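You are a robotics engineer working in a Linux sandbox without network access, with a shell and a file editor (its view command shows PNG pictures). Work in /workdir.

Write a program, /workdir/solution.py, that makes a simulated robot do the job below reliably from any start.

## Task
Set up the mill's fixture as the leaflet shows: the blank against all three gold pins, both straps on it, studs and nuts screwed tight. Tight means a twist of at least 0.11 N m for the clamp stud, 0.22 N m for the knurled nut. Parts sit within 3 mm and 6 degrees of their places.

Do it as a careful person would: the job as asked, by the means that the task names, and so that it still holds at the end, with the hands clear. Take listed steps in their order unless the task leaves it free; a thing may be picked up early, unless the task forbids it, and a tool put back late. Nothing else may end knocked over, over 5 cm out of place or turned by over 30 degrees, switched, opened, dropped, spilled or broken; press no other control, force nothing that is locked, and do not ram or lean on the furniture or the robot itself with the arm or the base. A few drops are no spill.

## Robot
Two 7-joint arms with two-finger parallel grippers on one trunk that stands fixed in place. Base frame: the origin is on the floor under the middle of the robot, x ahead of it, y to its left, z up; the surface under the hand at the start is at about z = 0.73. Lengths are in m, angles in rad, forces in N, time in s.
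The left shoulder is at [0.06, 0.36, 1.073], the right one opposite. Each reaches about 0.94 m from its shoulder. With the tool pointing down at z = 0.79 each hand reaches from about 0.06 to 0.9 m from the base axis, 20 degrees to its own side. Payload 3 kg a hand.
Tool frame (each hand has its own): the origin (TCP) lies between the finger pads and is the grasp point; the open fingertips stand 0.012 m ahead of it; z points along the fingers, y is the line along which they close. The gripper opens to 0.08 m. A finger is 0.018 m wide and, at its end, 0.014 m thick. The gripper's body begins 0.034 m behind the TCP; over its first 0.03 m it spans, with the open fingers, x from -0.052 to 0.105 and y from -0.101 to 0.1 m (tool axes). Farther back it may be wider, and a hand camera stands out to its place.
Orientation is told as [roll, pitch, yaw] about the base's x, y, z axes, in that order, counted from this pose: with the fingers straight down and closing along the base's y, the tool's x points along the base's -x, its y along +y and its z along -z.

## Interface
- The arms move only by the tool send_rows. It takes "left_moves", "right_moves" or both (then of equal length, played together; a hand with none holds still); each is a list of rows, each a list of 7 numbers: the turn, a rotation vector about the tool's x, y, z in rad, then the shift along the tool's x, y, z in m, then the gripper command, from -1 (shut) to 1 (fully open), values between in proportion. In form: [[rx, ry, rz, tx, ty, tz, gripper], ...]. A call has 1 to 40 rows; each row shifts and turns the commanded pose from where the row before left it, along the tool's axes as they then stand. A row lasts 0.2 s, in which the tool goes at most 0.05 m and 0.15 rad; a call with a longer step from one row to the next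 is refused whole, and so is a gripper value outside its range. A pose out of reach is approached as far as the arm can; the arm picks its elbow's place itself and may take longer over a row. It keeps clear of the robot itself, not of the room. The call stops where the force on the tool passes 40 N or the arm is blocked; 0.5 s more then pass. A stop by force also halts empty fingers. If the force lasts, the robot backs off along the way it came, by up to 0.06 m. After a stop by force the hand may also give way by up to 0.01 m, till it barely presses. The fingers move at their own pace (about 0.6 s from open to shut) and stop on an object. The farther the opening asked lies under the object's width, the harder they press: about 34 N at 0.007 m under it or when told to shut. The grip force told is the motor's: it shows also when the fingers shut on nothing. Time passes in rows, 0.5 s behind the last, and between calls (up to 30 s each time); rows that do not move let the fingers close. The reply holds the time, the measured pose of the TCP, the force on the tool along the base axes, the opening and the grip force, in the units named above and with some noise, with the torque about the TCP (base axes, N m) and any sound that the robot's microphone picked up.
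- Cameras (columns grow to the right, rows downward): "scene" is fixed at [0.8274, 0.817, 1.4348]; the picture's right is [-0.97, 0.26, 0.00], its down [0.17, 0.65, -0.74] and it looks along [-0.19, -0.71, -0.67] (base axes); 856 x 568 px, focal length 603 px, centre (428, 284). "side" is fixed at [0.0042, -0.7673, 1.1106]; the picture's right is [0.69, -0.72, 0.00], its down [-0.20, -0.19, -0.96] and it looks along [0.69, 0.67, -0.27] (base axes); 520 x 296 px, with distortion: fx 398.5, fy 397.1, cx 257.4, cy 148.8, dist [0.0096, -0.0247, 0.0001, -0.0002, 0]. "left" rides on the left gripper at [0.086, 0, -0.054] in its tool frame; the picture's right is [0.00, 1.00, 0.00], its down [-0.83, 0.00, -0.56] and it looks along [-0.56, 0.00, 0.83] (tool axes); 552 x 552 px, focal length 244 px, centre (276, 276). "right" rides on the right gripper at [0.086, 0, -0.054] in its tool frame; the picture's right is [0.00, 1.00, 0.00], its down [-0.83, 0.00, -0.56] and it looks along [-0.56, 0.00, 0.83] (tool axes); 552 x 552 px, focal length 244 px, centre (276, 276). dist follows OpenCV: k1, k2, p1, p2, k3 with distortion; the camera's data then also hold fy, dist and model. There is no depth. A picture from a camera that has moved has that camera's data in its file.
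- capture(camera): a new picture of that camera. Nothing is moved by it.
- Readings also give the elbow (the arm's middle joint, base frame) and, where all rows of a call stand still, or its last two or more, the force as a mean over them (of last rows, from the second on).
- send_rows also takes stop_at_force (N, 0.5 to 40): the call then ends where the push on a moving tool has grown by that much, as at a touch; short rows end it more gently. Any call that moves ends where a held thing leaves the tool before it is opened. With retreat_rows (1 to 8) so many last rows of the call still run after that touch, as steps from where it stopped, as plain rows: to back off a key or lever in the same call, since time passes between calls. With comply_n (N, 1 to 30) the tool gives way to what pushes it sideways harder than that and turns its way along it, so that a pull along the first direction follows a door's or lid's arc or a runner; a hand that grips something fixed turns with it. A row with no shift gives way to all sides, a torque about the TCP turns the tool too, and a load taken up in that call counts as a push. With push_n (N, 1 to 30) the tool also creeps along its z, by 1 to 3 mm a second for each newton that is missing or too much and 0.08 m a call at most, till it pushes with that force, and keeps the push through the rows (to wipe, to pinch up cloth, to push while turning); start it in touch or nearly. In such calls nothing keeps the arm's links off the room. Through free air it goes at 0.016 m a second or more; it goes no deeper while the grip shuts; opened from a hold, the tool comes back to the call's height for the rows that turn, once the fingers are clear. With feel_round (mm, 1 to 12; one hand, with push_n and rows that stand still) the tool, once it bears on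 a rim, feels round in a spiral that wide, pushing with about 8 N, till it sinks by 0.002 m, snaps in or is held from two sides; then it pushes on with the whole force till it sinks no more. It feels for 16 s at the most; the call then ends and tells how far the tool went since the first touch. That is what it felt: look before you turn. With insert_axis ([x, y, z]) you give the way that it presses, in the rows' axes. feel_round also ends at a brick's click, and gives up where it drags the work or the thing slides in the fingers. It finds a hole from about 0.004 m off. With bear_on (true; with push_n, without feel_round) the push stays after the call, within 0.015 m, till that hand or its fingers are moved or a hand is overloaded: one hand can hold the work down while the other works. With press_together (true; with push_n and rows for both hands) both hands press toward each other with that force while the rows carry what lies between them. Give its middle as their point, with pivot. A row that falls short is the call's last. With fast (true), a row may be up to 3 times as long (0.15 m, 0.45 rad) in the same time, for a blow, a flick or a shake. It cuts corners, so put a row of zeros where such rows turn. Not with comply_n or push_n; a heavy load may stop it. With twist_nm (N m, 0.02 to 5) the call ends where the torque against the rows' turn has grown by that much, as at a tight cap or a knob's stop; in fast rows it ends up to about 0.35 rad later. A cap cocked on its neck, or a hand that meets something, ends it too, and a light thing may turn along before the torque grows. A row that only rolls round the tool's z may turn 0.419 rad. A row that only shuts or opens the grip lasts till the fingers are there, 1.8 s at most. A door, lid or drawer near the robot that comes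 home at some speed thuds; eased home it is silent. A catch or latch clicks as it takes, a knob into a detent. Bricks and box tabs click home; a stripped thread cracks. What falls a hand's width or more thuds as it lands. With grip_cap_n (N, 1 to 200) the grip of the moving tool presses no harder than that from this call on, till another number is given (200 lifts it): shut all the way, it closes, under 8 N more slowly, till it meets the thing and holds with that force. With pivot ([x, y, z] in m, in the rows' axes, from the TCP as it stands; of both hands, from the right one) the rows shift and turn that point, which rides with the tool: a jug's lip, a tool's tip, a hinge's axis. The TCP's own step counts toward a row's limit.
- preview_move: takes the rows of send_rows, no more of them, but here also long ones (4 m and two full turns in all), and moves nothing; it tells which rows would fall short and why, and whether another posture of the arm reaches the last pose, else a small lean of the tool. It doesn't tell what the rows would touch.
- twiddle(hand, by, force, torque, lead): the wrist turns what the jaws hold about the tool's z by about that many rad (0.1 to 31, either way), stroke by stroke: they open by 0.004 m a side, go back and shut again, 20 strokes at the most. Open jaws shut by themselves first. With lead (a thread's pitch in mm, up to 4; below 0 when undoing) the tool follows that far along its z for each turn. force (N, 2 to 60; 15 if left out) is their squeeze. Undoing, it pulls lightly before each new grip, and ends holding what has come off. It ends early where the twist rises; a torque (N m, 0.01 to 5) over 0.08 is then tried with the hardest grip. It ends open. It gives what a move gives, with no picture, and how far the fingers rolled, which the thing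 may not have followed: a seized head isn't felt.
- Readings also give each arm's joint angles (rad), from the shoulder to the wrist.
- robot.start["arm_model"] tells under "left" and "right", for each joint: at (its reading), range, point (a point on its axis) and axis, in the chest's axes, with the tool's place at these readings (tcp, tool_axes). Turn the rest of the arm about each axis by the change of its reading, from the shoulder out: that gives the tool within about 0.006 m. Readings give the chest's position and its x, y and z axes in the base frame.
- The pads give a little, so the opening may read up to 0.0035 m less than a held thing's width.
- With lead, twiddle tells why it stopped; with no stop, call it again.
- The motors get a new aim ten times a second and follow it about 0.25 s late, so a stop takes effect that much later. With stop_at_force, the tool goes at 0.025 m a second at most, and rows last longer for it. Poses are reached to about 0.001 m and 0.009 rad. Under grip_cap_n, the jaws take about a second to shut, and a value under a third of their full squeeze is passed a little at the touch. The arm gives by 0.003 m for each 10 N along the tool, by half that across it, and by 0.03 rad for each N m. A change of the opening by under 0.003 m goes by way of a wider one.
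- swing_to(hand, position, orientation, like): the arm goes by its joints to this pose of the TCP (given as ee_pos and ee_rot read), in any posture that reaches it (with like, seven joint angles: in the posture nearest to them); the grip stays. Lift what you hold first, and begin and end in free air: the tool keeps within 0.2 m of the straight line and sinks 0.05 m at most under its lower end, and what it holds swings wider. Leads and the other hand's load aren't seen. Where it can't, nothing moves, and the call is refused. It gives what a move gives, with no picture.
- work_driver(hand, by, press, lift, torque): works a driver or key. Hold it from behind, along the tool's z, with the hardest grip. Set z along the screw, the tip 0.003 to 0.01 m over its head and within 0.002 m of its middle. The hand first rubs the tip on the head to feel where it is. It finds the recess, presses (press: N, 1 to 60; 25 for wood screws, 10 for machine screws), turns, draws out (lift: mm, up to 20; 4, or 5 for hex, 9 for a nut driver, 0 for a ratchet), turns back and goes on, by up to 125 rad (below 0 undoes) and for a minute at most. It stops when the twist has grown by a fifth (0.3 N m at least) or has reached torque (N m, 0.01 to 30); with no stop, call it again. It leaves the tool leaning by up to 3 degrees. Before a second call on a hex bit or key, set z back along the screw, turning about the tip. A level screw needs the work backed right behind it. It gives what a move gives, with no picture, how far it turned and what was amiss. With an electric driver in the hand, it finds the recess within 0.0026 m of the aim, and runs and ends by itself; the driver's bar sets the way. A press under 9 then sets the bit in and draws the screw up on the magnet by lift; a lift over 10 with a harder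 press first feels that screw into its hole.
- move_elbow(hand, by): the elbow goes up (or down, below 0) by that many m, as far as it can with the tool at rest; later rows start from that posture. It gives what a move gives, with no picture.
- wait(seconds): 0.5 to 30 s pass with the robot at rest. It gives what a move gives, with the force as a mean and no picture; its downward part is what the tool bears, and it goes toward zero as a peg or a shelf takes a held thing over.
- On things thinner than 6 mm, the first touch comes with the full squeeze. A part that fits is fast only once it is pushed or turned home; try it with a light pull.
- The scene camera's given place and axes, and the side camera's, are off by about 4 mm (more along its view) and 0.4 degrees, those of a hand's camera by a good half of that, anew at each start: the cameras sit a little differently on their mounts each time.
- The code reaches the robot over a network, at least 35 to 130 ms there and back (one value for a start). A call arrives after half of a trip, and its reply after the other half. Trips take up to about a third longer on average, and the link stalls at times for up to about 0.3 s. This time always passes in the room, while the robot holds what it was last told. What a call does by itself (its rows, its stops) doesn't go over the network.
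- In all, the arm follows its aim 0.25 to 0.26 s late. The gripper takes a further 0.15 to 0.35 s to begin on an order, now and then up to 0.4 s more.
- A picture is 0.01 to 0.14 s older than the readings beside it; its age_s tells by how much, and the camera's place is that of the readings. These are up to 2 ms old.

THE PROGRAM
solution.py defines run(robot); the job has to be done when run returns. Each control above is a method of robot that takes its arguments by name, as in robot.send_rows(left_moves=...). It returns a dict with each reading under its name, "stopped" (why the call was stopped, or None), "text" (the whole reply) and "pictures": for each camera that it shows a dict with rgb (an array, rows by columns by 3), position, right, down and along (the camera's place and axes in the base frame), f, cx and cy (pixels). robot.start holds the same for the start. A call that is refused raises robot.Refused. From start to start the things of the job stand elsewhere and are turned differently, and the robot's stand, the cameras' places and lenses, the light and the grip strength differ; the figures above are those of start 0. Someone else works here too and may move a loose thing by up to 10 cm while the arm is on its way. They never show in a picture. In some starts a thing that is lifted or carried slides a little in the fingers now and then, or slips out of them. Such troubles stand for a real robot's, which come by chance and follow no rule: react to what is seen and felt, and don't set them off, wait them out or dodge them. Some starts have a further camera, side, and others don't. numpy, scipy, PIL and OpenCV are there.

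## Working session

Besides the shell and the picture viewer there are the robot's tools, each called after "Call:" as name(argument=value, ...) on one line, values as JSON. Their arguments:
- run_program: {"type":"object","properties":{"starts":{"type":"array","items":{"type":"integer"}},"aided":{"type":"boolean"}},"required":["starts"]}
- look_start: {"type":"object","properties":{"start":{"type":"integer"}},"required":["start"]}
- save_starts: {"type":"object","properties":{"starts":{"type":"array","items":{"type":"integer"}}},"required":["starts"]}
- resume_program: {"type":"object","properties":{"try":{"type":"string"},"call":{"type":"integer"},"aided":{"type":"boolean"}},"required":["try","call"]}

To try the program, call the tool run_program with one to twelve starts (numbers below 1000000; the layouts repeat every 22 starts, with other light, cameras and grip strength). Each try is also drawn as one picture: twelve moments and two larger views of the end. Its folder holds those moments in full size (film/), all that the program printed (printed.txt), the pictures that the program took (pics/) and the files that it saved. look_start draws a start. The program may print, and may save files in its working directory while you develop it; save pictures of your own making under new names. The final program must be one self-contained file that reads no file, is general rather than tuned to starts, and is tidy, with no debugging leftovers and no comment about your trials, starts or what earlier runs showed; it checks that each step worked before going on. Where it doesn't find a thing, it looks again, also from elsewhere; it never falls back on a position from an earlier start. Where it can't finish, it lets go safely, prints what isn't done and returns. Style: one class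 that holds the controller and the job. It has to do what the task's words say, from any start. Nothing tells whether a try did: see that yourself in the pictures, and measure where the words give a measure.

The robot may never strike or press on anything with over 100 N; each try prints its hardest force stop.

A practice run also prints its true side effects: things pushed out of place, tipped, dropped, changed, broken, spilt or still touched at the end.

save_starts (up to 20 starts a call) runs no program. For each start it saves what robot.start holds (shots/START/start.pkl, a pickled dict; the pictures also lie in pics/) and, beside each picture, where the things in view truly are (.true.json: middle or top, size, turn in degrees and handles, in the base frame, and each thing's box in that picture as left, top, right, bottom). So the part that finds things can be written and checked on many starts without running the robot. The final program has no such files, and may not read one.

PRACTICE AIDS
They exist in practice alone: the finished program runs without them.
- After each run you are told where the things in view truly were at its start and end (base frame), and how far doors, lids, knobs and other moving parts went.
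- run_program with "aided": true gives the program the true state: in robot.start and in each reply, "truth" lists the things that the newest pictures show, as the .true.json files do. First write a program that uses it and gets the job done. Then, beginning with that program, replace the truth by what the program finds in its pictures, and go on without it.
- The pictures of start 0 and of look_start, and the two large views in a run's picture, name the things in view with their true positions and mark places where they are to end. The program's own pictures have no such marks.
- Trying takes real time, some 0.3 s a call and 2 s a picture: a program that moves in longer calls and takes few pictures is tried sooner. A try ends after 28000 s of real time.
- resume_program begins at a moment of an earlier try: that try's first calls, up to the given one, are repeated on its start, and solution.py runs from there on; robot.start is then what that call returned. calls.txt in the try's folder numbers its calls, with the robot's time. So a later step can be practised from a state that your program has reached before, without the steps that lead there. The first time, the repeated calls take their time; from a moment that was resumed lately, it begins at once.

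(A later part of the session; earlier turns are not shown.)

```bash
cd /workdir; cat src/d_see*
```

```text
    def balance(self, hand, views):
        """Learns the camera's colour cast from the plate and its exposure from the wood."""
        spots = carry(self.plate[hand], np.mgrid[-65:66:10, -140:141:10, 0:1].reshape(3, -1).T * MM)
        greys = []
        for view in views:
            pixels = project(view, spots)[0][None]
            greys.append(sample(view.rgb, pixels)[sample(view.cover, pixels, outside=255) == 0])
        greys = np.vstack(greys) + 1.0
        greys = greys[greys.max(1) < 245]
        cast = np.median(greys / greys[:, 1:2], axis=0)
        rgb = np.vstack([view.rgb[::6, ::6][view.cover[::6, ::6] == 0] for view in views]) / cast + 3
        yellow = np.log(rgb[:, 1] / rgb[:, 2])
        self.gains[hand] = 140 / np.median(rgb[(yellow > 0.3) & (yellow < 0.42), 1]) / cast

    def label(self, view):
        """Sorts the pixels by colour, and notes the height of what is known to hide the table."""
        rgb = cv2.GaussianBlur(view.rgb.astype(np.float32), (0, 0), 0.7)
        r, g, b = cv2.split(rgb * self.gains[view.hand].astype(np.float32) + 3)
        red, yellow = np.log(r / g), np.log(g / b)
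        plain = (np.abs(red) < 0.14) & (yellow > -0.12) & (yellow < 0.22)
        glare = view.rgb[..., 1] > 235
        tests = {WOOD: (yellow > 0.27) & (yellow < 0.5) & (red < 0.32) & (g > 40),
                 GREY: (plain & (g > 58)) | glare,
                 BLACK: (plain & (g < 115)) | ((g < 50) & (red < 0.45) & (red > -0.1)),
                 GOLD: ((yellow > 0.52) & (red < 0.55) & (g > 48)) | (glare & (yellow > 0.03)),
                 BLUE: red + yellow < -0.2,
                 RED: red - 0.3 * yellow > 0.45}
        view.labels = sum(test * np.uint8(colour) for colour, test in tests.items())
        view.field = edge_field(view.rgb)
        for body in FIXTURE:
            self.hide(view, self.plate[view.hand], (body.foot, body.top))

    def hide(self, view, pose, hulls):
        for hull in hulls:
            points = along_edges(carry(pose, hull))
            pixels, depth = project(view, points)
            if depth.max() > 0.02:
                layer = np.zeros_like(view.cover)
                paint(layer, pixels[depth > 0.02], int(max(points[:, 2].max() - self.table, 0) / MM))
                np.maximum(view.cover, layer, out=view.cover)

    def hide_parts(self, views, parts):
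        for view, part in itertools.product(views, parts):
            if part.pose is not None:
                bodies = part.shape.pieces
                self.hide(view, part.pose, [body.points for body in bodies] if part.shape.faces
                          else (bodies[0].foot, bodies[0].top))

    def in_sight(self, view, points, pixels):
        return sample(view.cover, pixels, outside=255) <= np.clip((points[..., 2] - self.table) / MM + 3, 3, 250)

    def best_views(self, views, pose, shape, count):
        """The nearest views that show the part."""
        spots = pose[:3, 3] + colour_spots(shape, pose[:3, :3])
        ranked = []
        for view in views:
            pixels, depth = project(view, spots[None])
            share = self.in_sight(view, spots[None], pixels).mean()
            if share > 0.4 and depth.min() > 0.04:
                ranked.append((np.linalg.norm(spots[0] - view.place) / share, len(ranked), view))
        return [view for _, _, view in sorted(ranked)[:count]]

    def edge_match(self, views, shape, pose, shifts=np.zeros((1, 3)), least=0.3):
        """How well the part's outline lies on edges in the pictures, for each shift of its pose."""
        total = seen = 0
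        for view in views:
            points, normals, _, weights = outline(view, shape, pose, 3 if len(shifts) == 1 else 5)
            points = points + shifts[:, None]
            pixels = project(view, points)[0]
            weights = weights * self.in_sight(view, points, pixels) / weights.sum()
            doubled = np.c_[normals[:, 0] ** 2 - normals[:, 1] ** 2, 2 * normals.prod(1)] / 127
            total = total + (np.einsum("ijk,jk->ij", sample(view.field, pixels), doubled) * weights).sum(1)
            seen = seen + weights.sum(1)
        return total / np.maximum(seen, least)

    def match(self, views, shape, pose, least=0.3):
        """How well a part in this pose explains the pictures, from 0 to about 0.8, if enough of it is in sight."""
        spots = (pose[:3, 3] + colour_spots(shape, pose[:3, :3]))[None]
        hits = seen = 0
        for view in views:
            pixels = project(view, spots)[0]
            shown = self.in_sight(view, spots, pixels)
            hits += (shown & (sample(view.labels, pixels) & shape.colour > 0)).sum()
            seen += shown.sum()
        return self.edge_match(views, shape, pose, least=least)[0] * min(1.25 * hits / seen, 1) if seen else 0.0

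    def fit(self, views, shape, pose, spread, reaches=(5, 3, 2, 1.5), axes=UPRIGHT):
        """Moves a pose onto the edges; spread tells how far it may be off, along and about the axes."""
        basis = np.kron(np.eye(2), axes)
        stiffness, pull = basis @ np.diag(np.asarray(spread, float) ** -2) @ basis.T, np.zeros(6)
        for reach in reaches:
            middle, rows = carry(pose, shape.middle), []
            for view in views:
                points, normals, colours, weights = outline(view, shape, pose)
                gaps, sure = find_edges(view, points, normals, reach, colours)
                weights = weights * sure * self.in_sight(view, points[None], project(view, points[None])[0])[0]
                slope = slopes(view, points, normals)
                rows.append(np.c_[slope, np.cross(points - middle, slope), gaps, weights * 8 / len(points)])
            rows = np.vstack(rows)
            step = robust_step(rows[:, :6], rows[:, 6], rows[:, 7], stiffness, pull, max(0.8, reach / 4))
            turned = turn(*step[3:]) @ pose[:3, :3]
            pose, pull = frame(middle + step[:3] - turned @ shape.middle, turned), pull - step
        return pose

    def track(self, views, shape, pose, axes=UPRIGHT, sink=1e-5, trust=0.04):
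        """Fits a part that may have slid along two of the axes and turned about the third.

        A pose far from the given one counts only if it matches better by the trust put in that.
        """
        turns = shape.folds or abs(pose[:3, 2] @ axes[:, 2]) < 0.9
        steps = int(np.ptp(shape.points, axis=0).max() / (8 * MM)) + 2
        shifts, starts = np.mgrid[-13:14, -13:14, 0:1].reshape(3, -1).T * MM @ axes.T, []
        for angle in np.linspace(-0.3, 0.3, 2 * steps + 1) if turns else [0]:
            turned = swung(pose, carry(pose, shape.middle), angle * axes[:, 2])
            scores = self.edge_match(views, shape, turned, shifts)
            starts.append((scores.max(), shifted(turned, shifts[scores.argmax()])))
        spread = (0.002, 0.002, sink, 1e-4, 1e-4, 0.05 if turns else 1e-4)
        near = self.fit(views, shape, pose, spread, (7, 4, 2, 1.5), axes)
        far = self.fit(views, shape, max(starts, key=lambda start: start[0])[1], spread, (3, 2, 1.5), axes)
        return far if self.edge_match(views, shape, far) > self.edge_match(views, shape, near) + trust else near

    def fit_resting(self, views, shape, pose, levels):
        """Fits a part that lies level or leans on something; tells the match and the pose."""
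        free = self.fit(views, shape, pose, (0.01, 0.01, 0.006, 0.4, 0.4, 0.4), (5, 3, 2))
        free = self.fit(views, shape, free, (0.01, 0.01, 0.006, 0.4, 0.4, 0.4), (2, 1.5))
        level = settled(shape, free)
        clear_lean = level is None
        level = self.fit(views, shape, pose if clear_lean else level, (0.01, 0.01, 0.003, 1e-4, 1e-4, 0.4),
                         (5, 3, 2) if clear_lean else (1.5,))
        fits = [(self.match(views, shape, level, 1.3), level)]
        if clear_lean:
            fits.append((self.match(views, shape, free, 1.3) - 0.02, free))
        score, pose = max(fits, key=lambda fit: fit[0])
        points = carry(pose, shape.points)
        foot = points[points[:, 2] < points[:, 2].min() + MM].mean(0)
        gaps = [z - points[:, 2].min() for z, cells in levels if sample(cells, self.cells(foot, AREA)[None, None])[0, 0]]
        gap = min(gaps, key=abs, default=np.inf)
        if abs(gap) > 4 * MM:
            return score - 0.15 if foot[2] > self.table else 0.0, pose
        return score, self.fit(views, shape, shifted(pose, gap * UP), (0.003, 0.003, 1e-5, 1e-4, 1e-4, 0.1), (2,))

    def level_image(self, view, image, z, area, outside=0):
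        """A picture as it falls on the level z, over an area's cells (rows along x)."""
        corner = np.array([area[0], area[2], z]) - view.place
        lens = np.array([[view.f, 0, view.centre[0]], [0, view.f, view.centre[1]], [0, 0, 1]])
        warp = lens @ view.axes.T @ np.c_[[0, CELL, 0], [CELL, 0, 0], corner]
        size = (round((area[3] - area[2]) / CELL), round((area[1] - area[0]) / CELL))
        return cv2.warpPerspective(image, warp, size, flags=cv2.INTER_NEAREST | cv2.WARP_INVERSE_MAP,
                                   borderValue=outside)

    def colour_shares(self, views, z, area):
        """For each colour and cell, the percentage of near views that see the colour at height z."""
        x, y = np.arange(area[0], area[1] - CELL / 2, CELL), np.arange(area[2], area[3] - CELL / 2, CELL)
        seen = np.zeros((len(x), len(y)), np.uint8)
        hits = {colour: seen.copy() for colour in (WOOD, GREY, BLACK, GOLD, BLUE, RED)}
        for view in views:
            dx, dy = (x - view.place[0]).astype(np.float32)[:, None], (y - view.place[1]).astype(np.float32)
            shown = self.level_image(view, view.cover, z, area, 255) <= min((z - self.table) / MM + 3, 250)
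            shown &= dx ** 2 + dy ** 2 < (1.45 * (view.place[2] - z)) ** 2
            shown &= (dx * np.float32(view.axes[0, 2]) + dy * np.float32(view.axes[1, 2])
                      > (view.place[2] - z) * view.axes[2, 2])
            labels = self.level_image(view, view.labels, z, area) * shown
            seen += shown
            for colour, count in hits.items():
                count += (labels & colour) > 0
        return {colour: cv2.divide(count, seen, scale=100) for colour, count in hits.items()}, seen

    def cells(self, points, area):
        """The (column, row) of points in an area's grid."""
        return (points[..., 1::-1] - [area[2], area[0]]) / CELL

    def footprints(self, margin):
        """The cells under the fixture and the known parts, widened by a margin."""
        cells = np.zeros(GRID, np.uint8)
        for pose, body in self.bodies():
            paint(cells, self.cells(carry(pose, body.points), AREA), 1)
        return cv2.dilate(cells, disc(margin / CELL))

    def bodies(self, without=None):
        return [(self.fixture, body) for body in FIXTURE if self.fixture is not None] + [
            (part.pose, body) for part in self.parts if part.pose is not None and part is not without
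            for body in part.shape.pieces]

    def map_table(self, views):
        """Notes the table's extent, and the cells on it that no picture shows as bare wood."""
        shares, seen = self.colour_shares(views, self.table, AREA)
        wood = cv2.morphologyEx((shares[WOOD] > 40).astype(np.uint8), cv2.MORPH_OPEN, disc(3))
        _, patches, sizes, _ = cv2.connectedComponentsWithStats(wood)
        self.bench = np.zeros(GRID, np.uint8)
        paint(self.bench, np.argwhere(patches == 1 + sizes[1:, 4].argmax())[:, ::-1], 1)
        self.covered = (shares[WOOD] < 15).astype(np.uint8)

    def map_clutter(self, views):
        """Bounds the height of each large unknown thing by where wood can be seen behind it."""
        unknown = cv2.morphologyEx(self.covered & self.bench, cv2.MORPH_CLOSE, disc(2))
        unknown = cv2.morphologyEx(unknown & (1 - self.footprints(0.012)), cv2.MORPH_OPEN, disc(2))
        _, things, sizes, _ = cv2.connectedComponentsWithStats(unknown)
        unknown &= sizes[things, 4] * CELL ** 2 > 0.0012
        self.clutter = np.zeros(GRID, np.float32)
        for z in self.table + np.arange(0.02, 0.27, 0.02):
            self.clutter[unknown > 0] = z
            unknown &= cv2.morphologyEx((self.colour_shares(views, z, AREA)[0][WOOD] == 0).astype(np.uint8),
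                                        cv2.MORPH_CLOSE, disc(3))
        grey = self.colour_shares(views, self.table, AREA)[0][GREY]
        for thing in np.flatnonzero(sizes[1:, 4] * CELL ** 2 > 0.01) + 1:
            if grey[things == thing].mean() > 60:
                self.map_leaflet(things == thing)

    def map_leaflet(self, cells):
        """The leaflet is a card that leans back by 30 degrees from its lower edge."""
        columns = np.flatnonzero(cells.any(0))
        edge = np.c_[cells.argmax(0)[columns], columns].astype(np.float32)
        inner = edge[len(edge) // 4:-len(edge) // 4]
        along, start = cv2.fitLine(inner, cv2.DIST_L1, 0, 0.01, 0.01).reshape(2, 2)
        back = along[::-1] * [1, -1] * np.sign(along[1])
        ends = (edge[np.abs((edge - start) @ back) < 4] - start) @ along
        if len(ends) > len(edge) / 2:
            grid = np.indices(GRID).transpose(1, 2, 0) - start
            card = (grid @ back > -1) & (grid @ along > ends.min() - 3) & (grid @ along < ends.max() + 3)
            self.clutter[cells] = 0
            self.clutter[card] = self.table + np.minimum(0.02 + 1.8 * CELL * (grid @ back)[card], 0.28)

    def supports(self, name, rest, thorough):
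        """The heights at which a part may rest, each with the cells where that holds."""
        table = self.bench.copy()
        if "tray" in name:
            return [(self.table, table)]
        bulky = cv2.morphologyEx((self.covered | 1 - self.bench) & (1 - self.footprints(0.01)),
                                 cv2.MORPH_OPEN, disc(0.05 / CELL))
        table &= 1 - bulky
        levels = [(self.table, table)]
        tops = [("base", self.fixture, FIXTURE[0]), ("plate", self.fixture, FIXTURE[2])]
        tops += [(part.name, part.pose, part.shape.pieces[0]) for part in self.parts
                 if part.name in ("wide tray", "narrow tray", "blank", "strap") and part.pose is not None]
        for what, pose, body in tops:
            face, cells = carry(pose, body.top), np.zeros(GRID, np.uint8)
            paint(cells, self.cells(face, AREA), 1)
            if what != "plate":
                table &= 1 - cv2.erode(cells, disc(1))
            usual = "tray" in what and name not in ("blank", "strap") and (
                rest is UPRIGHT or KINDS[name].colour != GREY)
            steps = [0] if thorough or usual else []
            holed = what == "wide tray" or what == "plate" and thorough
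            if holed and rest is UPRIGHT and name in SPIGOTS:
                steps.append(-SPIGOTS[name])
            if what == "narrow tray" and name == "washer":
                steps.append(8)
            levels += [(face[0, 2] + step * MM, cells) for step in steps]
        return levels

    def candidates(self, name, views, area, rest, shares, levels):
        """Rough poses of a part that lies in the given way, as (edge match, pose), best first."""
        shape, found, near = KINDS[name], [], {}
        (j0, i0), (j1, i1) = np.round(self.cells(np.reshape(area, (2, 2)).T, AREA)).astype(int)
        turned = shape.points @ rest.T
        if "tray" in name:
            yaws = [rotvec(self.fixture[:3, :3])[2]]
        elif not shape.folds and abs(rest[2, 2]) > 0.99:
            yaws = [0.0]
        else:
            span = np.pi if shape.folds == 2 and (abs(rest[2, 2]) > 0.5 or name == "blank") else 2 * np.pi
            yaws = np.arange(0, span, min(0.35, 0.011 / np.ptp(turned, axis=0)[:2].max()))
        for z, cells in levels:
            offset = -(rest @ shape.middle) * [1, 1, 0] + UP * (z - turned[:, 2].min())
            spots = offset + colour_spots(shape, rest)
            maps = [shares(round(spot[2] / 0.004))[shape.colour] for spot in spots]
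            nearby = cv2.dilate(maps[0], np.ones((2 * int(np.hypot(*spots[0, :2]) / CELL) + 3,) * 2, np.uint8))
            rows, columns = np.nonzero(cells[i0:i1, j0:j1] & (nearby[BORDER:-BORDER, BORDER:-BORDER] > 30))
            starts = (rows + BORDER) * nearby.shape[1] + columns + BORDER
            for yaw in yaws:
                axes = turn(z=yaw)
                steps = np.round(spots @ axes.T / CELL).astype(int) @ [nearby.shape[1], 1, 0]
                share = np.mean([image.take(starts + step) for image, step in zip(maps, steps)], axis=0)
                i, j, share = rows[share > 60], columns[share > 60], share[share > 60]
                places = axes @ offset + np.c_[area[0] + i * CELL, area[2] + j * CELL, 0 * i]
                tiles = i // 24 * 1000 + j // 24
                for tile in np.unique(tiles):
                    group = np.flatnonzero(tiles == tile)
                    pose = frame(places[group].mean(0), axes @ rest)
                    if not near.get(tile):
                        near[tile] = self.best_views(views, pose, shape, 3)
                    if near[tile]:
                        scores = self.edge_match(near[tile], shape, pose, places[group] - pose[:3, 3])
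                        scores *= np.minimum(share[group] / 80, 1)
                        for _ in range(2):
                            best = places[group[scores.argmax()]]
                            found.append((scores.max(), frame(best, axes @ rest)))
                            scores[np.linalg.norm(places[group] - best, axis=1) < 0.012] = 0
        return sorted((hit for hit in found if hit[0] > 0.15), key=lambda hit: -hit[0])

    @staticmethod
    def overlap(shape, pose, other_shape, other_pose):
        """Whether either part's middle lies inside the other."""
        def inside(point, shape, pose):
            local = (point - pose[:3, 3]) @ pose[:3, :3]
            return (np.abs(local - shape.middle) < np.maximum(np.ptp(shape.points, axis=0) / 2, 0.01)).all()
        return (inside(carry(pose, shape.middle), other_shape, other_pose)
                or inside(carry(other_pose, other_shape.middle), shape, pose))

    def novelty(self, part, pose):
        """For a part that has been moved: what speaks for a pose, or against it, in the first pictures."""
        shape = part.shape
        if part.origin is None or any(other.shape is shape and other.origin is not None
                                      and self.overlap(shape, pose, shape, other.origin) for other in self.parts):
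            return 0.0
        near = self.best_views(self.first_views, pose, shape, 4)
        return 0.12 - max(self.match(near, shape, pose), 0) if near else 0.0

    def taken(self, shape, pose):
        """Whether a part in this pose would share its room with the fixture or with a known part."""
        points = carry(np.linalg.solve(self.fixture, pose), shape.points)
        points = points[points[:, 2] > min(points[:, 2].min() + 13 * MM, points[:, 2].max() - MM)]
        return (any((np.abs(points - body.points.mean(0)) < np.ptp(body.points, axis=0) / 2 - 3 * MM).all(1).any()
                    for body in FIXTURE)
                or any(part.pose is not None and part.shape.faces and self.overlap(shape, pose, part.shape, part.pose)
                       for part in self.parts))

    def refine(self, part, views, candidates, levels, count):
        """Fits the best of the rough poses; gives (score, pose) for each."""
        shape, tried, hits = part.shape, [], []
        for rough, pose in candidates:
            again = [other for other in tried if self.overlap(shape, pose, shape, other)]
            if len(again) >= 3 or self.taken(shape, pose) or rough + 2 * self.novelty(part, pose) < 0.15:
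                continue
            tried.append(pose)
            near = self.best_views(views, pose, shape, 4)
            if near:
                score, pose = self.fit_resting(near, shape, pose, levels)
                hits.append((score + self.novelty(part, pose) - 0.02 * (pose[2, 2] < 0.999), pose))
            if len(tried) >= count:
                break
        return hits

    def search(self, missing, views, area=AREA, thorough=False):
        """Looks for the parts in the pictures and notes the pose of each one found."""
        @functools.cache
        def shares(step):
            return self.colour_shares(views, step * 0.004, area + BORDER * CELL * np.array([-1, 1, -1, 1]))[0]

        for name, shape in KINDS.items():
            wanted, hits = [part for part in missing if part.name == name], []
            if not wanted:
                continue
            hints = [(1, part.pose) for part in wanted if part.pose is not None]
            for part in wanted:
                part.pose, part.score = None, 0
            leaning = [turn(y=angle) @ rest for rest in shape.rests[:2] for angle in (0.4, -0.4)] if thorough else []
            for index, rest in enumerate(shape.rests + leaning):
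                levels = self.supports(name, rest, thorough)
                candidates = hints * (index == 0) + self.candidates(name, views, area, rest, shares, levels)
                hits += self.refine(wanted[0], views, candidates, levels, 3 * len(wanted) + 3 + 3 * thorough)
                chosen = []
                for score, pose in sorted(hits, key=lambda hit: -hit[0]):
                    if score > LIKELY and not self.taken(shape, pose) and not any(
                            self.overlap(shape, pose, shape, other) for _, other in chosen):
                        chosen.append((score, pose))
                weakest = chosen[len(wanted) - 1][0] if len(chosen) >= len(wanted) else 0
                if weakest > SURE + 0.15 * thorough and (not thorough or index + 1 >= len(shape.rests)):
                    break
            log("search", name, [round(float(s), 2) for s, _ in chosen])  #D
            for part, (score, pose) in zip(wanted, chosen):
                part.pose, part.score = pose, score
                if not shape.faces:
                    self.hide_parts(views, [part])
```

```bash
cd /workdir; cat src/e_plan* src/f_arm*
```

```text
    def posture(self, hand, tools):
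        """How the arm stands, elbow up, at each tool pose; the risk is infinite where it cannot."""
        x, z = tools[:, :3, 0], tools[:, :3, 2]
        flange = tools[:, :3, 3] - 0.207 * z - self.shoulder[hand]
        forearm = unit(flange) - 0.4 * UP
        for _ in range(4):
            outward = unit(forearm - z * (forearm * z).sum(1, keepdims=True))
            wrist = flange - 0.088 * outward
            span = np.linalg.norm(wrist, axis=1, keepdims=True)
            dip = 0.212 + np.arccos(np.minimum((span ** 2 + 0.0476) / (0.7856 * span), 1))
            across = unit(np.cross(UP, wrist))
            forearm = (wrist * np.cos(dip) + np.cross(across, wrist) * np.sin(dip)) / span
        span, bend = span[:, 0], np.minimum((np.cross(forearm, z) * across).sum(1), (outward * forearm).sum(1))
        roll = SIDE[hand] * np.arctan2((np.cross(outward, x) * z).sum(1), -(outward * x).sum(1))
        roll = (roll - MID_ROLL + np.pi) % (2 * np.pi) - np.pi
        risk = 40 * np.maximum(span - 0.695, 0) + np.maximum(0.5 - bend, 0) + 0.2 * (roll / ROLL_SPAN) ** 6
        risk[(span > 0.713) | (span < 0.25) | (bend < 0.2) | (np.abs(roll) > ROLL_SPAN)
             | (SIDE[hand] * tools[:, 1, 3] < -0.27)] = np.inf
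        return Record(risk=risk, wrist=wrist + self.shoulder[hand], forearm=forearm, aside=np.cross(outward, z),
                      roll=roll + MID_ROLL, bend=bend)

    def height_maps(self, without=None, below=np.inf):
        """The height of everything but one part on a fine grid, a layer for each of the MARGINS."""
        heights = cv2.resize(np.maximum(self.clutter, np.float32(self.table)), None, fx=2, fy=2)
        bodies = [carry(pose, body.points) for pose, body in self.bodies(without)]
        for points in sorted(bodies, key=lambda points: points[:, 2].max()):
            if points[:, 2].min() < below:
                paint(heights, 2 * self.cells(points, AREA), points[:, 2].max())
        return cv2.merge([cv2.dilate(heights, disc(2 * beside / CELL)) + above for beside, above, _ in MARGINS])

    def intrusion(self, maps, poses, points):
        """How deep points that ride on each pose reach into each layer of the height maps.

        A second map, stacked after the first, holds for the points that are low enough to go under the plate.
        """
        to_grid = np.array([[0, 2, 0, -2 * AREA[2]], [2, 0, 0, -2 * AREA[0]], [0, 0, CELL, 0]]) / CELL
        rows, points = (to_grid @ poses).astype(np.float32), np.c_[points, np.ones(len(points))].astype(np.float32)
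        depths = np.empty((len(poses), len(MARGINS)))
        for first in range(0, len(poses), 200):
            column, row, z = rows[first:first + 200].transpose(1, 0, 2) @ points.T
            if len(maps) > 2 * GRID[0]:
                row[z < self.table + UNDERCUT] += 2 * GRID[0]
            layers = cv2.split(cv2.remap(maps, column, row, cv2.INTER_NEAREST, borderMode=cv2.BORDER_REPLICATE))
            depths[first:first + 200] = np.transpose([(layer - z).max(1) for layer in layers])
        return depths

    def arm_intrusion(self, maps, hand, tools):
        """The same for the undersides of the wrist and the forearm."""
        arm, poses = self.posture(hand, tools), np.tile(np.eye(4), (len(BOWLS), len(tools), 1, 1))
        poses[..., :3, 3] = [arm.wrist - back * arm.forearm + left * arm.aside for back, left in BOWLS]
        return self.intrusion(maps, poses.reshape(-1, 4, 4), BOWL).reshape(len(BOWLS), len(tools), -1).max(0)

    def rate(self, station, grasps, maps):
        """For each hand and grasp: the least risk of holding a part at a station, and in which of its poses."""
        tools = station.poses @ np.array([grasp.pose for grasp in grasps])[:, None]
        tools[..., 2, 3] += station.drop
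        usable = np.array([grasp.tilt <= station.tilt and grasp.offset <= station.offset for grasp in grasps])[:, None]
        usable = usable & (tools[..., 2, 2] < -0.45) & (np.abs(tools[..., 2, 1]) < 0.45)
        risks, tools = np.full((2, *usable.shape), np.inf), tools[usable]
        widths = np.array([grasp.width + 2 * station.gap for grasp in grasps])[np.nonzero(usable)[0]]
        reach = np.array([self.posture(hand, tools).risk for hand in HANDS])
        depths = np.full((2, len(tools), len(MARGINS)), np.inf)
        shifts = np.linspace(0, station.shift, int(np.ceil(np.linalg.norm(station.shift) / 0.015)) + 1)
        for width in set(widths):
            able = (widths == width) & (reach.min(0) < np.inf)
            depths[:, able] = np.max([self.intrusion(maps, frame(shift) @ tools[able], hand_points(width))
                                      for shift in shifts], axis=0)
        for index, hand in enumerate(HANDS):
            able = (reach[index] < np.inf) & (depths[index, :, 0] <= 0)
            if able.any():
                depths[index, able] = np.maximum(depths[index, able], self.arm_intrusion(maps, hand, tools[able]))
        for missed in station.misses:
            reach += 2 * (np.abs((tools - missed) * [1, 1, 1, 20]).max((1, 2)) < 0.4)
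        risks[:, usable] = (reach + 0.5 * (1 + tools[:, 2, 2]) + 3 * np.abs(tools[:, 2, 1]) + station.risk
                            + np.where(depths > 0, [margin[2] for margin in MARGINS], 0).sum(2))
        return risks.min(2), risks.argmin(2)

    def way_out(self, part, maps):
        """The shortest level shift that frees a part from what overhangs it."""
        points = carry(part.pose, part.shape.points)
        rim = shadow(points)
        if self.intrusion(maps, frame(UP * (points[:, 2].max() + 4 * MM))[None], rim)[0, 0] < 0:
            return np.zeros(3)
        shifts = np.vstack([circle(length, 0) for length in range(3, 100, 3)])
        poses = np.array([frame(shift + UP * (points[:, 2].min() + 5 * MM)) for shift in shifts])
        free = self.intrusion(maps, poses, rim)[:, 1] < 0
        return shifts[free.argmax()] * free.any()

    def free_spots(self, part):
        """Places on the table, within reach of both hands if possible, each with its risk."""
        bare = np.zeros(GRID, np.uint8)
        for pose, body in self.bodies(part):
            paint(bare, self.cells(carry(pose, body.points), AREA), 1)
        bare = self.bench & (1 - bare) & (self.clutter == 0)
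        room = np.minimum(cv2.distanceTransform(bare, cv2.DIST_L2, 5) * CELL, 0.08)
        places = np.dstack([*np.indices(GRID) * CELL, np.zeros(GRID)]) + [AREA[0], AREA[2], self.table]
        reach = np.max([np.linalg.norm((places - shoulder)[..., :2], axis=2) for shoulder in self.shoulder.values()], 0)
        way = np.linalg.norm(places - middle_of(part), axis=2)
        risk = np.where(room > 0.025, 8 * (0.08 - room) + 3 * np.maximum(reach - 0.72, 0) + 0.3 * way, np.inf)
        spots = []
        while len(spots) < 6 and risk.min() < np.inf:
            cell = np.unravel_index(risk.argmin(), GRID)
            spots.append((places[cell], risk[cell]))
            risk[np.linalg.norm(places - places[cell], axis=2) < 0.08] = np.inf
        return spots

    def stopovers(self, part, ways, maps):
        """Stations at which a part can be set down to be gripped anew: on the table, or in a free hole."""
        shape, stations, spots = part.shape, [], self.free_spots(part)
        for rest, falling in ways:
            on_axis = rest is UPRIGHT and not shape.folds
            spins, ground = SPINS if on_axis else shape.folds or 2, shadow(carry(resting(shape, rest), shape.points))
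            for place, risk in [] if on_axis and part.name == "stud" else spots:
                turns = spun(frame(place), 1 if on_axis else 12)
                for pose in turns[self.intrusion(maps, turns, ground + 0.01 * UP)[:, 3] < 0]:
                    stations.append(station(spun(pose @ resting(shape, rest), spins), risk=risk))
                    if falling is not None:
                        stations.append(let_fall(stations[-1], poses=spun(pose @ resting(shape, falling), spins)))
            for hole in [*POSTS, BALL] if on_axis and part.name in SPIGOTS else []:
                mouth, depth = self.fixture @ frame(np.r_[hole, 0] * MM), SPIGOTS[part.name] * MM
                if self.intrusion(maps, mouth[None], circle(5, 5))[0, 0] < 0:
                    poses = spun(shifted(mouth, -depth * UP), SPINS)
                    stations.append(station(poses, depth=depth, push=14, risk=0.8, gap=LEAVING_GAP))
                    stations.append(let_fall(stations[-1]))
        return stations

    def goal(self, name, place, yaw, depth):
        pose = self.fixture @ frame(np.multiply(place, MM), turn(z=yaw))
        return station(spun(pose, KINDS[name].folds or SPINS), final=True, depth=depth * MM, gap=LEAVING_GAP,
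                       **LIMITS.get(name, {}))

    def plan(self, part, goals):
        """The first move of the surest way that takes a part to one of the goals, or None."""
        goals = goals + [let_fall(goal) for goal in goals if part.name in PEGS]
        return self.plan_with(part, goals, TAKING_GAP) or self.plan_with(part, goals, TIGHT_GAP)

    def plan_with(self, part, goals, gap):
        """Plans with more and more grips and stopovers, till the way is good enough."""
        maps, move, stations = self.height_maps(part), None, []
        source = station(spun(part.pose, part.shape.folds or SPINS), gap=gap, misses=part.misses,
                         shift=np.zeros(3) if part.goal else self.way_out(part, maps))
        for limit, ways, good in ((0.45, None, 0.9), (np.inf, None, 2.2), (np.inf, [(UPRIGHT, None)], 5.5),
                                  (np.inf, TURNOVERS[part.name], np.inf)):
            grasps = [grasp for grasp in grasps_of(part.name) if grasp.risk < limit]
            added = [source, *goals] if ways is None else self.stopovers(part, ways, maps)
            stations = added if ways is None else stations + added
            for place in added:
                place.risks, place.turns = self.rate(place, grasps, maps)
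            leaving = np.array([place.risks for place in stations])
            taking = np.array([(place.settled or place).risks for place in stations]) + [g.risk for g in grasps]
            onward = np.array([0 if place.final else np.inf for place in stations])
            for _ in range(5):
                onward[0] = np.inf
                ahead = leaving + onward[:, None, None]
                totals = taking + ahead.min(0)
                onward = np.minimum(onward, totals.min((1, 2)) + DETOUR)
            if totals[0].min() < np.inf:
                hand, grasp = np.unravel_index(totals[0].argmin(), totals[0].shape)
                goal = stations[ahead[:, hand, grasp].argmin()]
                move = Record(part=part, hand=HANDS[hand], grasp=grasps[grasp], opening=grasps[grasp].width + 2 * gap,
                              source=source.poses[source.turns[hand, grasp]], shift=source.shift, goal=goal,
                              target=goal.poses[goal.turns[hand, grasp]], risk=totals[0].min(), entry=np.zeros(3))
                if move.risk < good:
                    break
        return move

    def plan_drag(self, part, under):
        """A move that drags a part to where it can be gripped, or at least has more room; else None.

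        With under, the fingertips may reach under the plate: they then slide in along the way of the drag.
        """
        maps, points, pinches = self.height_maps(part), carry(part.pose, part.shape.points), pinches_of(part)
        floor = (np.abs(maps[..., 0] - points[:, 2].min()) < 5 * MM) & cv2.resize(self.bench, None, fx=2, fy=2)
        room = cv2.distanceTransform(floor, cv2.DIST_L2, 5).clip(0, 40) * CELL / 2
        whole = np.vstack([self.height_maps(below=z) for z in (np.inf, self.table + UNDERCUT)[:1 + under]])

        def risks_of(grasps, heights, offset=0, **traits):
            poses = spun(shifted(part.pose, offset), 1 if grasps is pinches else part.shape.folds or SPINS)
            return self.rate(station(poses, **traits), grasps, heights)[0] + [grasp.risk for grasp in grasps]

        risks = risks_of(pinches, whole, misses=part.misses).min(0)
        pinches, moves = [pinches[index] for index in np.argsort(risks)[:200] if risks[index] < np.inf], []
        for shift in np.vstack([circle(length, 0, corners=16) for length in (20, 45, 80)]) if pinches else []:
            path = sample(room, 2 * self.cells(shadow(points) + np.linspace(0, shift, 16)[:, None], AREA))
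            blocked = (path == 0).sum(1)
            if blocked[-1] or blocked.max() > blocked[0] * (1 + under):
                continue
            risks = risks_of(pinches, whole if under else maps, shift=shift, misses=part.misses)
            risks[risks_of(pinches, maps, shift) == np.inf] = np.inf
            if risks.min() < np.inf:
                hand, pinch = np.unravel_index(risks.argmin(), risks.shape)
                reach = min(np.linalg.norm(points[0] + shift - shoulder) for shoulder in self.shoulder.values())
                onward = min(risks_of(grasps_of(part.name), maps, shift).min(), 8)
                moves.append(Record(part=part, hand=HANDS[hand], grasp=pinches[pinch], source=part.pose, shift=shift,
                                    opening=pinches[pinch].width + 2 * TAKING_GAP, entry=shift * under,
                                    risk=risks.min() + onward - 60 * path[-1].min() + 20 * max(reach - 0.72, 0)))
        return min(moves, key=lambda move: move.risk, default=None)

    # Moving

    def tool(self, hand):
        axes = Rotation.from_euler("xyz", self.state[f"{hand}_ee_rot"]).as_matrix() @ DOWN_POSE
        return frame(self.state[f"{hand}_ee_pos"], axes)

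    def width(self, hand):
        return self.state[f"{hand}_width"] / MM

    def note(self, hand, reply, aimed=None):
        """Keeps track of the commanded pose, round which the measured one scatters."""
        self.state, doubt = reply, self.doubt[hand]
        if aimed is None or reply["stopped"]:
            self.aim[hand], doubt[:] = self.tool(hand), (20, 2)
            return
        error = np.linalg.solve(aimed, self.tool(hand))
        way = np.linalg.norm((aimed - self.aim[hand])[:3, 3])
        strayed = np.linalg.norm([error[:3, 3], rotvec(error[:3, :3])], axis=1) > (3 * MM, 0.05)
        doubt += 0.02 + np.array([doubt[1] * (8 * way) ** 2, 0]) + 20 * strayed
        trust = doubt / (doubt + 1) * (way > MM)
        doubt *= 1 - trust
        self.aim[hand] = aimed @ frame(trust[0] * error[:3, 3], turn(*trust[1] * rotvec(error[:3, :3])))

    def send(self, hand, poses, openings=None, **options):
        """Takes the tool through poses, a row for each; tells why it stopped early, if it did."""
        openings = np.broadcast_to(self.opening[hand] if openings is None else openings, len(poses)).clip(0, 80)
        for first in range(0, max(len(poses) - 1, 1), 39):
            chain = [self.aim[hand], *poses[first:first + 40]]
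            steps = [np.linalg.solve(*pair) for pair in zip(chain, chain[1:])]
            rows = [[*rotvec(step[:3, :3]), *step[:3, 3], opening / 40 - 1]
                    for step, opening in zip(steps, openings[first:])]
            reply = self.robot.send_rows(**{f"{hand}_moves": np.round(rows, 6).tolist()}, **options)
            self.note(hand, reply, None if "push_n" in options else chain[-1])
            if reply["stopped"] or np.abs(self.aim[hand] - chain[-1]).max() > 0.025:
                break
        self.opening[hand] = float(openings[-1])
        return self.state["stopped"]

    def grip(self, hand, opening, **options):
        self.send(hand, [self.aim[hand]], opening, **options)

    def crossing(self, hand, start, goal, step):
        """Poses from one to another along a straight line, on which the wrist stays bent and rolls evenly."""
        ends, poses = self.posture(hand, np.array([start, goal])), np.linspace(start, goal, 1000)
        pointing, inward = poses[:, :3, 2].copy(), unit((self.shoulder[hand] - poses[:, :3, 3]) * [1, 1, 0])
        for bow in np.arange(0, 1, 0.1):
            z = unit(pointing + bow * inward * np.sin(np.linspace(0, np.pi, len(poses)))[:, None])
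            y = unit(np.cross(z, [1, 0, 0]))
            poses[:, :3, :3] = np.stack([np.cross(y, z), y, z], axis=2)
            arm = self.posture(hand, poses)
            if arm.bend.min() > min(0.4, ends.bend.min() - 0.02):
                break
        rolls = SIDE[hand] * (arm.roll - np.linspace(*ends.roll, len(poses)))
        poses[:, :3, :3] = poses[:, :3, :3] @ Rotation.from_rotvec(rolls[:, None] * UP).as_matrix()
        change = np.diff(poses, axis=0, prepend=poses[:1])
        rows = np.cumsum(np.maximum(np.linalg.norm(change[:, :3, 3], axis=1) / step,
                                    np.linalg.norm(change[:, :3, :3], axis=(1, 2)) / np.sqrt(2) / 0.13))
        return poses[np.searchsorted(rows, np.linspace(0, rows[-1], int(rows[-1]) + 2))]

    def straight(self, hand, goal, step=0.02, **options):
        return self.send(hand, line(self.aim[hand], goal, step), **options)

    def rise(self, hand, height, **options):
        return self.straight(hand, shifted(self.aim[hand], height * UP), **options)

    def headroom(self, hand, tools, load=None):
        """How far each tool pose has to rise for the hand and its load to pass well over everything."""
        maps = cv2.dilate(self.height_maps(load), np.ones((17, 17), np.uint8))
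        points = hand_points(max(self.opening[hand], round(self.width(hand), -1)))
        if load:
            points = np.vstack([points, carry(load.held, along_edges(load.shape.points))])
        depths = np.maximum(self.intrusion(maps, tools, points), self.arm_intrusion(maps, hand, tools))
        lowest = (tools[:, 2, :3] @ points.T).min(1) + tools[:, 2, 3]
        return np.maximum(depths[:, -1] + 0.015, self.table + (0.04 if load else 0.085) - lowest)

    def low_way(self, hand, way, load):
        """Lifts a way over everything, and bows it sideways where that lets a load stay lower."""
        rows, choices = np.arange(len(way)), []
        across = np.cross((way[-1] - way[0])[:3, 3], UP)
        for bow in (0, 0.03, -0.03, 0.06, -0.06) if np.linalg.norm(across) > 0.15 else [0]:
            poses = way.copy()
            poses[:, :3, 3] += bow * unit(across) * np.sin(np.linspace(0, np.pi, len(way)))[:, None]
            needed = poses[:, 2, 3] + self.headroom(hand, poses, load)
            needed[[0, -1]] = np.maximum(needed, poses[:, 2, 3])[[0, -1]]
            poses[:, 2, 3] = (needed - 0.025 * np.maximum(np.abs(rows - rows[:, None]) - 1, 0)).max(1)
            strain = min(self.posture(hand, poses).risk.max(), 5)
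            choices.append((poses[:, 2, 3].mean() + 0.1 * abs(bow) + 0.02 * strain, poses))
        return min(choices, key=lambda choice: choice[0])[1]

    def travel(self, hand, goal, opening=None, load=None):
        """Rises, crosses over everything and comes down to the goal; a load is carried slowly and low."""
        if self.active not in (hand, None):
            self.park(self.active)
        self.active = hand
        if opening is not None:
            self.opening[hand] = opening
        self.raise_elbow(hand)
        start = self.aim[hand]
        way = self.crossing(hand, start, goal, 0.02 if load else 0.04)
        if load:
            way = self.low_way(hand, way, load)
        else:
            way[:, 2, 3] = np.maximum(way[:, 2, 3], (way[:, 2, 3] + self.headroom(hand, way)).max())
        stopped = self.send(hand, [*line(start, way[0], 0.03), *way, way[-1], *line(way[-1], goal, 0.02), goal])
        log("  travel", hand, goal[:3, 3] * 1000, "z", np.round(way[::3, 2, 3] * 1000).astype(int), "err", (self.tool(hand) - goal)[:3, 3] * 1000, rotvec(self.tool(hand)[:3, :3] @ goal[:3, :3].T) * 100, np.array(self.state[hand + "_joint angles"]))  #D
        self.raise_elbow(hand)
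        return not stopped and np.abs(self.tool(hand) - goal).max() < 0.03

    def raise_elbow(self, hand):
        """Keeps the arm in the upright plane that the planning takes for granted."""
        def slant():
            return abs(np.sin(self.state[f"{hand}_joint angles"][1:3]).prod())

        if slant() > 0.35:
            self.note(hand, self.robot.move_elbow(hand=hand, by=0.3), self.aim[hand])
            log("elbow", hand, np.array(self.state[hand + "_joint angles"]))  #D
        if slant() > 0.55:
            self.unwind(hand)

    def unwind(self, hand):
        """Swings an arm high above the table into its resting posture."""
        self.rise(hand, max(self.table + 0.3 - self.aim[hand][2, 3], 0))
        place = self.parking(hand)[:3, 3].tolist()
        self.note(hand, self.robot.swing_to(hand=hand, position=place, orientation=[0, 0, 0], like=PARKED))
        log("swung", hand, np.array(self.state[hand + "_joint angles"]))  #D

    def parking(self, hand):
        return frame((0.40, 0.50 * SIDE[hand], self.table + 0.32), DOWN_POSE)

    def park(self, hand):
        """Takes a hand out of the way."""
        self.active = None
        arrived = any(self.travel(hand, self.parking(hand)) for _ in range(2))
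        if not arrived or abs(self.state[f"{hand}_joint angles"][2]) > 0.5:
            self.unwind(hand)
        self.active = None

    # Looking

    def look(self, hand):
        view = self.make_view(hand, self.robot.capture(camera=hand)["pictures"][hand], self.width(hand) * MM)
        if hand in self.gains:
            self.label(view)
            self.hide_parts([view], [part for part in self.parts if "tray" in part.name])
        return view

    def viewpoint(self, hand, point, lean, yaw, distance):
        """A tool pose from which the hand's camera sees a point; lean and yaw count from the arm's line."""
        toward = unit((point - self.shoulder[hand]) * [1, 1, 0])
        axes = turn(z=np.arctan2(toward[1], toward[0])) @ turn(y=-lean) @ turn(z=yaw) @ DOWN_POSE
        sight = unit(CAMERA_MOUNT[:3, 2] - 0.15 * CAMERA_MOUNT[:3, 1])
        tool = frame(point - axes @ (distance * sight + CAMERA_MOUNT[:3, 3]), axes)
        tools = np.array([shifted(tool, -back * toward) for back in np.arange(0, 0.4, 0.01)])
        tools[:, 2, 3] += np.maximum(self.headroom(hand, tools), 0)
        return tools[(self.posture(hand, tools).risk < 0.5).argmax()]

    def sweep(self, hand, yaw=0.0):
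        """Pictures of the hand's half of the table."""
        views = []
        for x, pitch, y in [(0.55, 0.2, y) for y in (0.1, 0.32, 0.54)] + [(0.745, 0, y) for y in (0.54, 0.32, 0.1)]:
            axes = turn(z=yaw * SIDE[hand]) @ turn(y=pitch) @ DOWN_POSE
            self.travel(hand, frame((x, y * SIDE[hand], self.table + 0.25), axes), 80)
            views.append(self.look(hand))
        return views

    def get_bearings(self):
        """Finds the fixture, calibrates both hand cameras on it, and maps the table."""
        self.park("right")
        views = {hand: self.sweep(hand) for hand in HANDS}
        rings = [found for hand in HANDS for view in views[hand]
                 if (found := self.gold_rings(view, self.table + PLATE_HEIGHT))]
        if not rings:
            raise RuntimeError("the fixture was not found")
        middle = np.median([found[0].mean(0) for found in rings], axis=0) - np.r_[np.mean(PINS, axis=0), 0] * MM
        for hand in reversed(HANDS):
            for lean, yaw in ((0, 0), (0.3, 0), (0, 1.3), (0.3, 1.3), (0.3, -1.3), (0, -1.3)):
                tool = self.viewpoint(hand, middle, lean, yaw, 0.21)
                self.travel(hand, shifted(tool, UP * max(middle[2] + 0.09 - tool[2, 3], 0)))
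                views[hand].append(self.look(hand))
            misfit = self.calibrate(hand, views[hand])
            log("calibrated", hand, misfit, self.plate[hand][:3, 3] * 1000, self.mount[hand][:3, 3] * 1000)  #D
            if misfit > 0.7:
                raise RuntimeError(f"the {hand} camera could not be calibrated on the fixture")
        left, right = self.plate.values()
        self.fixture = frame((left[:3, 3] + right[:3, 3]) / 2, left[:3, :3])
        self.table = self.fixture[2, 3] - PLATE_HEIGHT
        for hand in HANDS:
            self.balance(hand, views[hand])
            for view in views[hand]:
                self.label(view)
        self.first_views = views["left"] + views["right"]
        self.map_table(self.first_views)
        self.search(self.parts, self.first_views)
        self.map_clutter(self.first_views)
```

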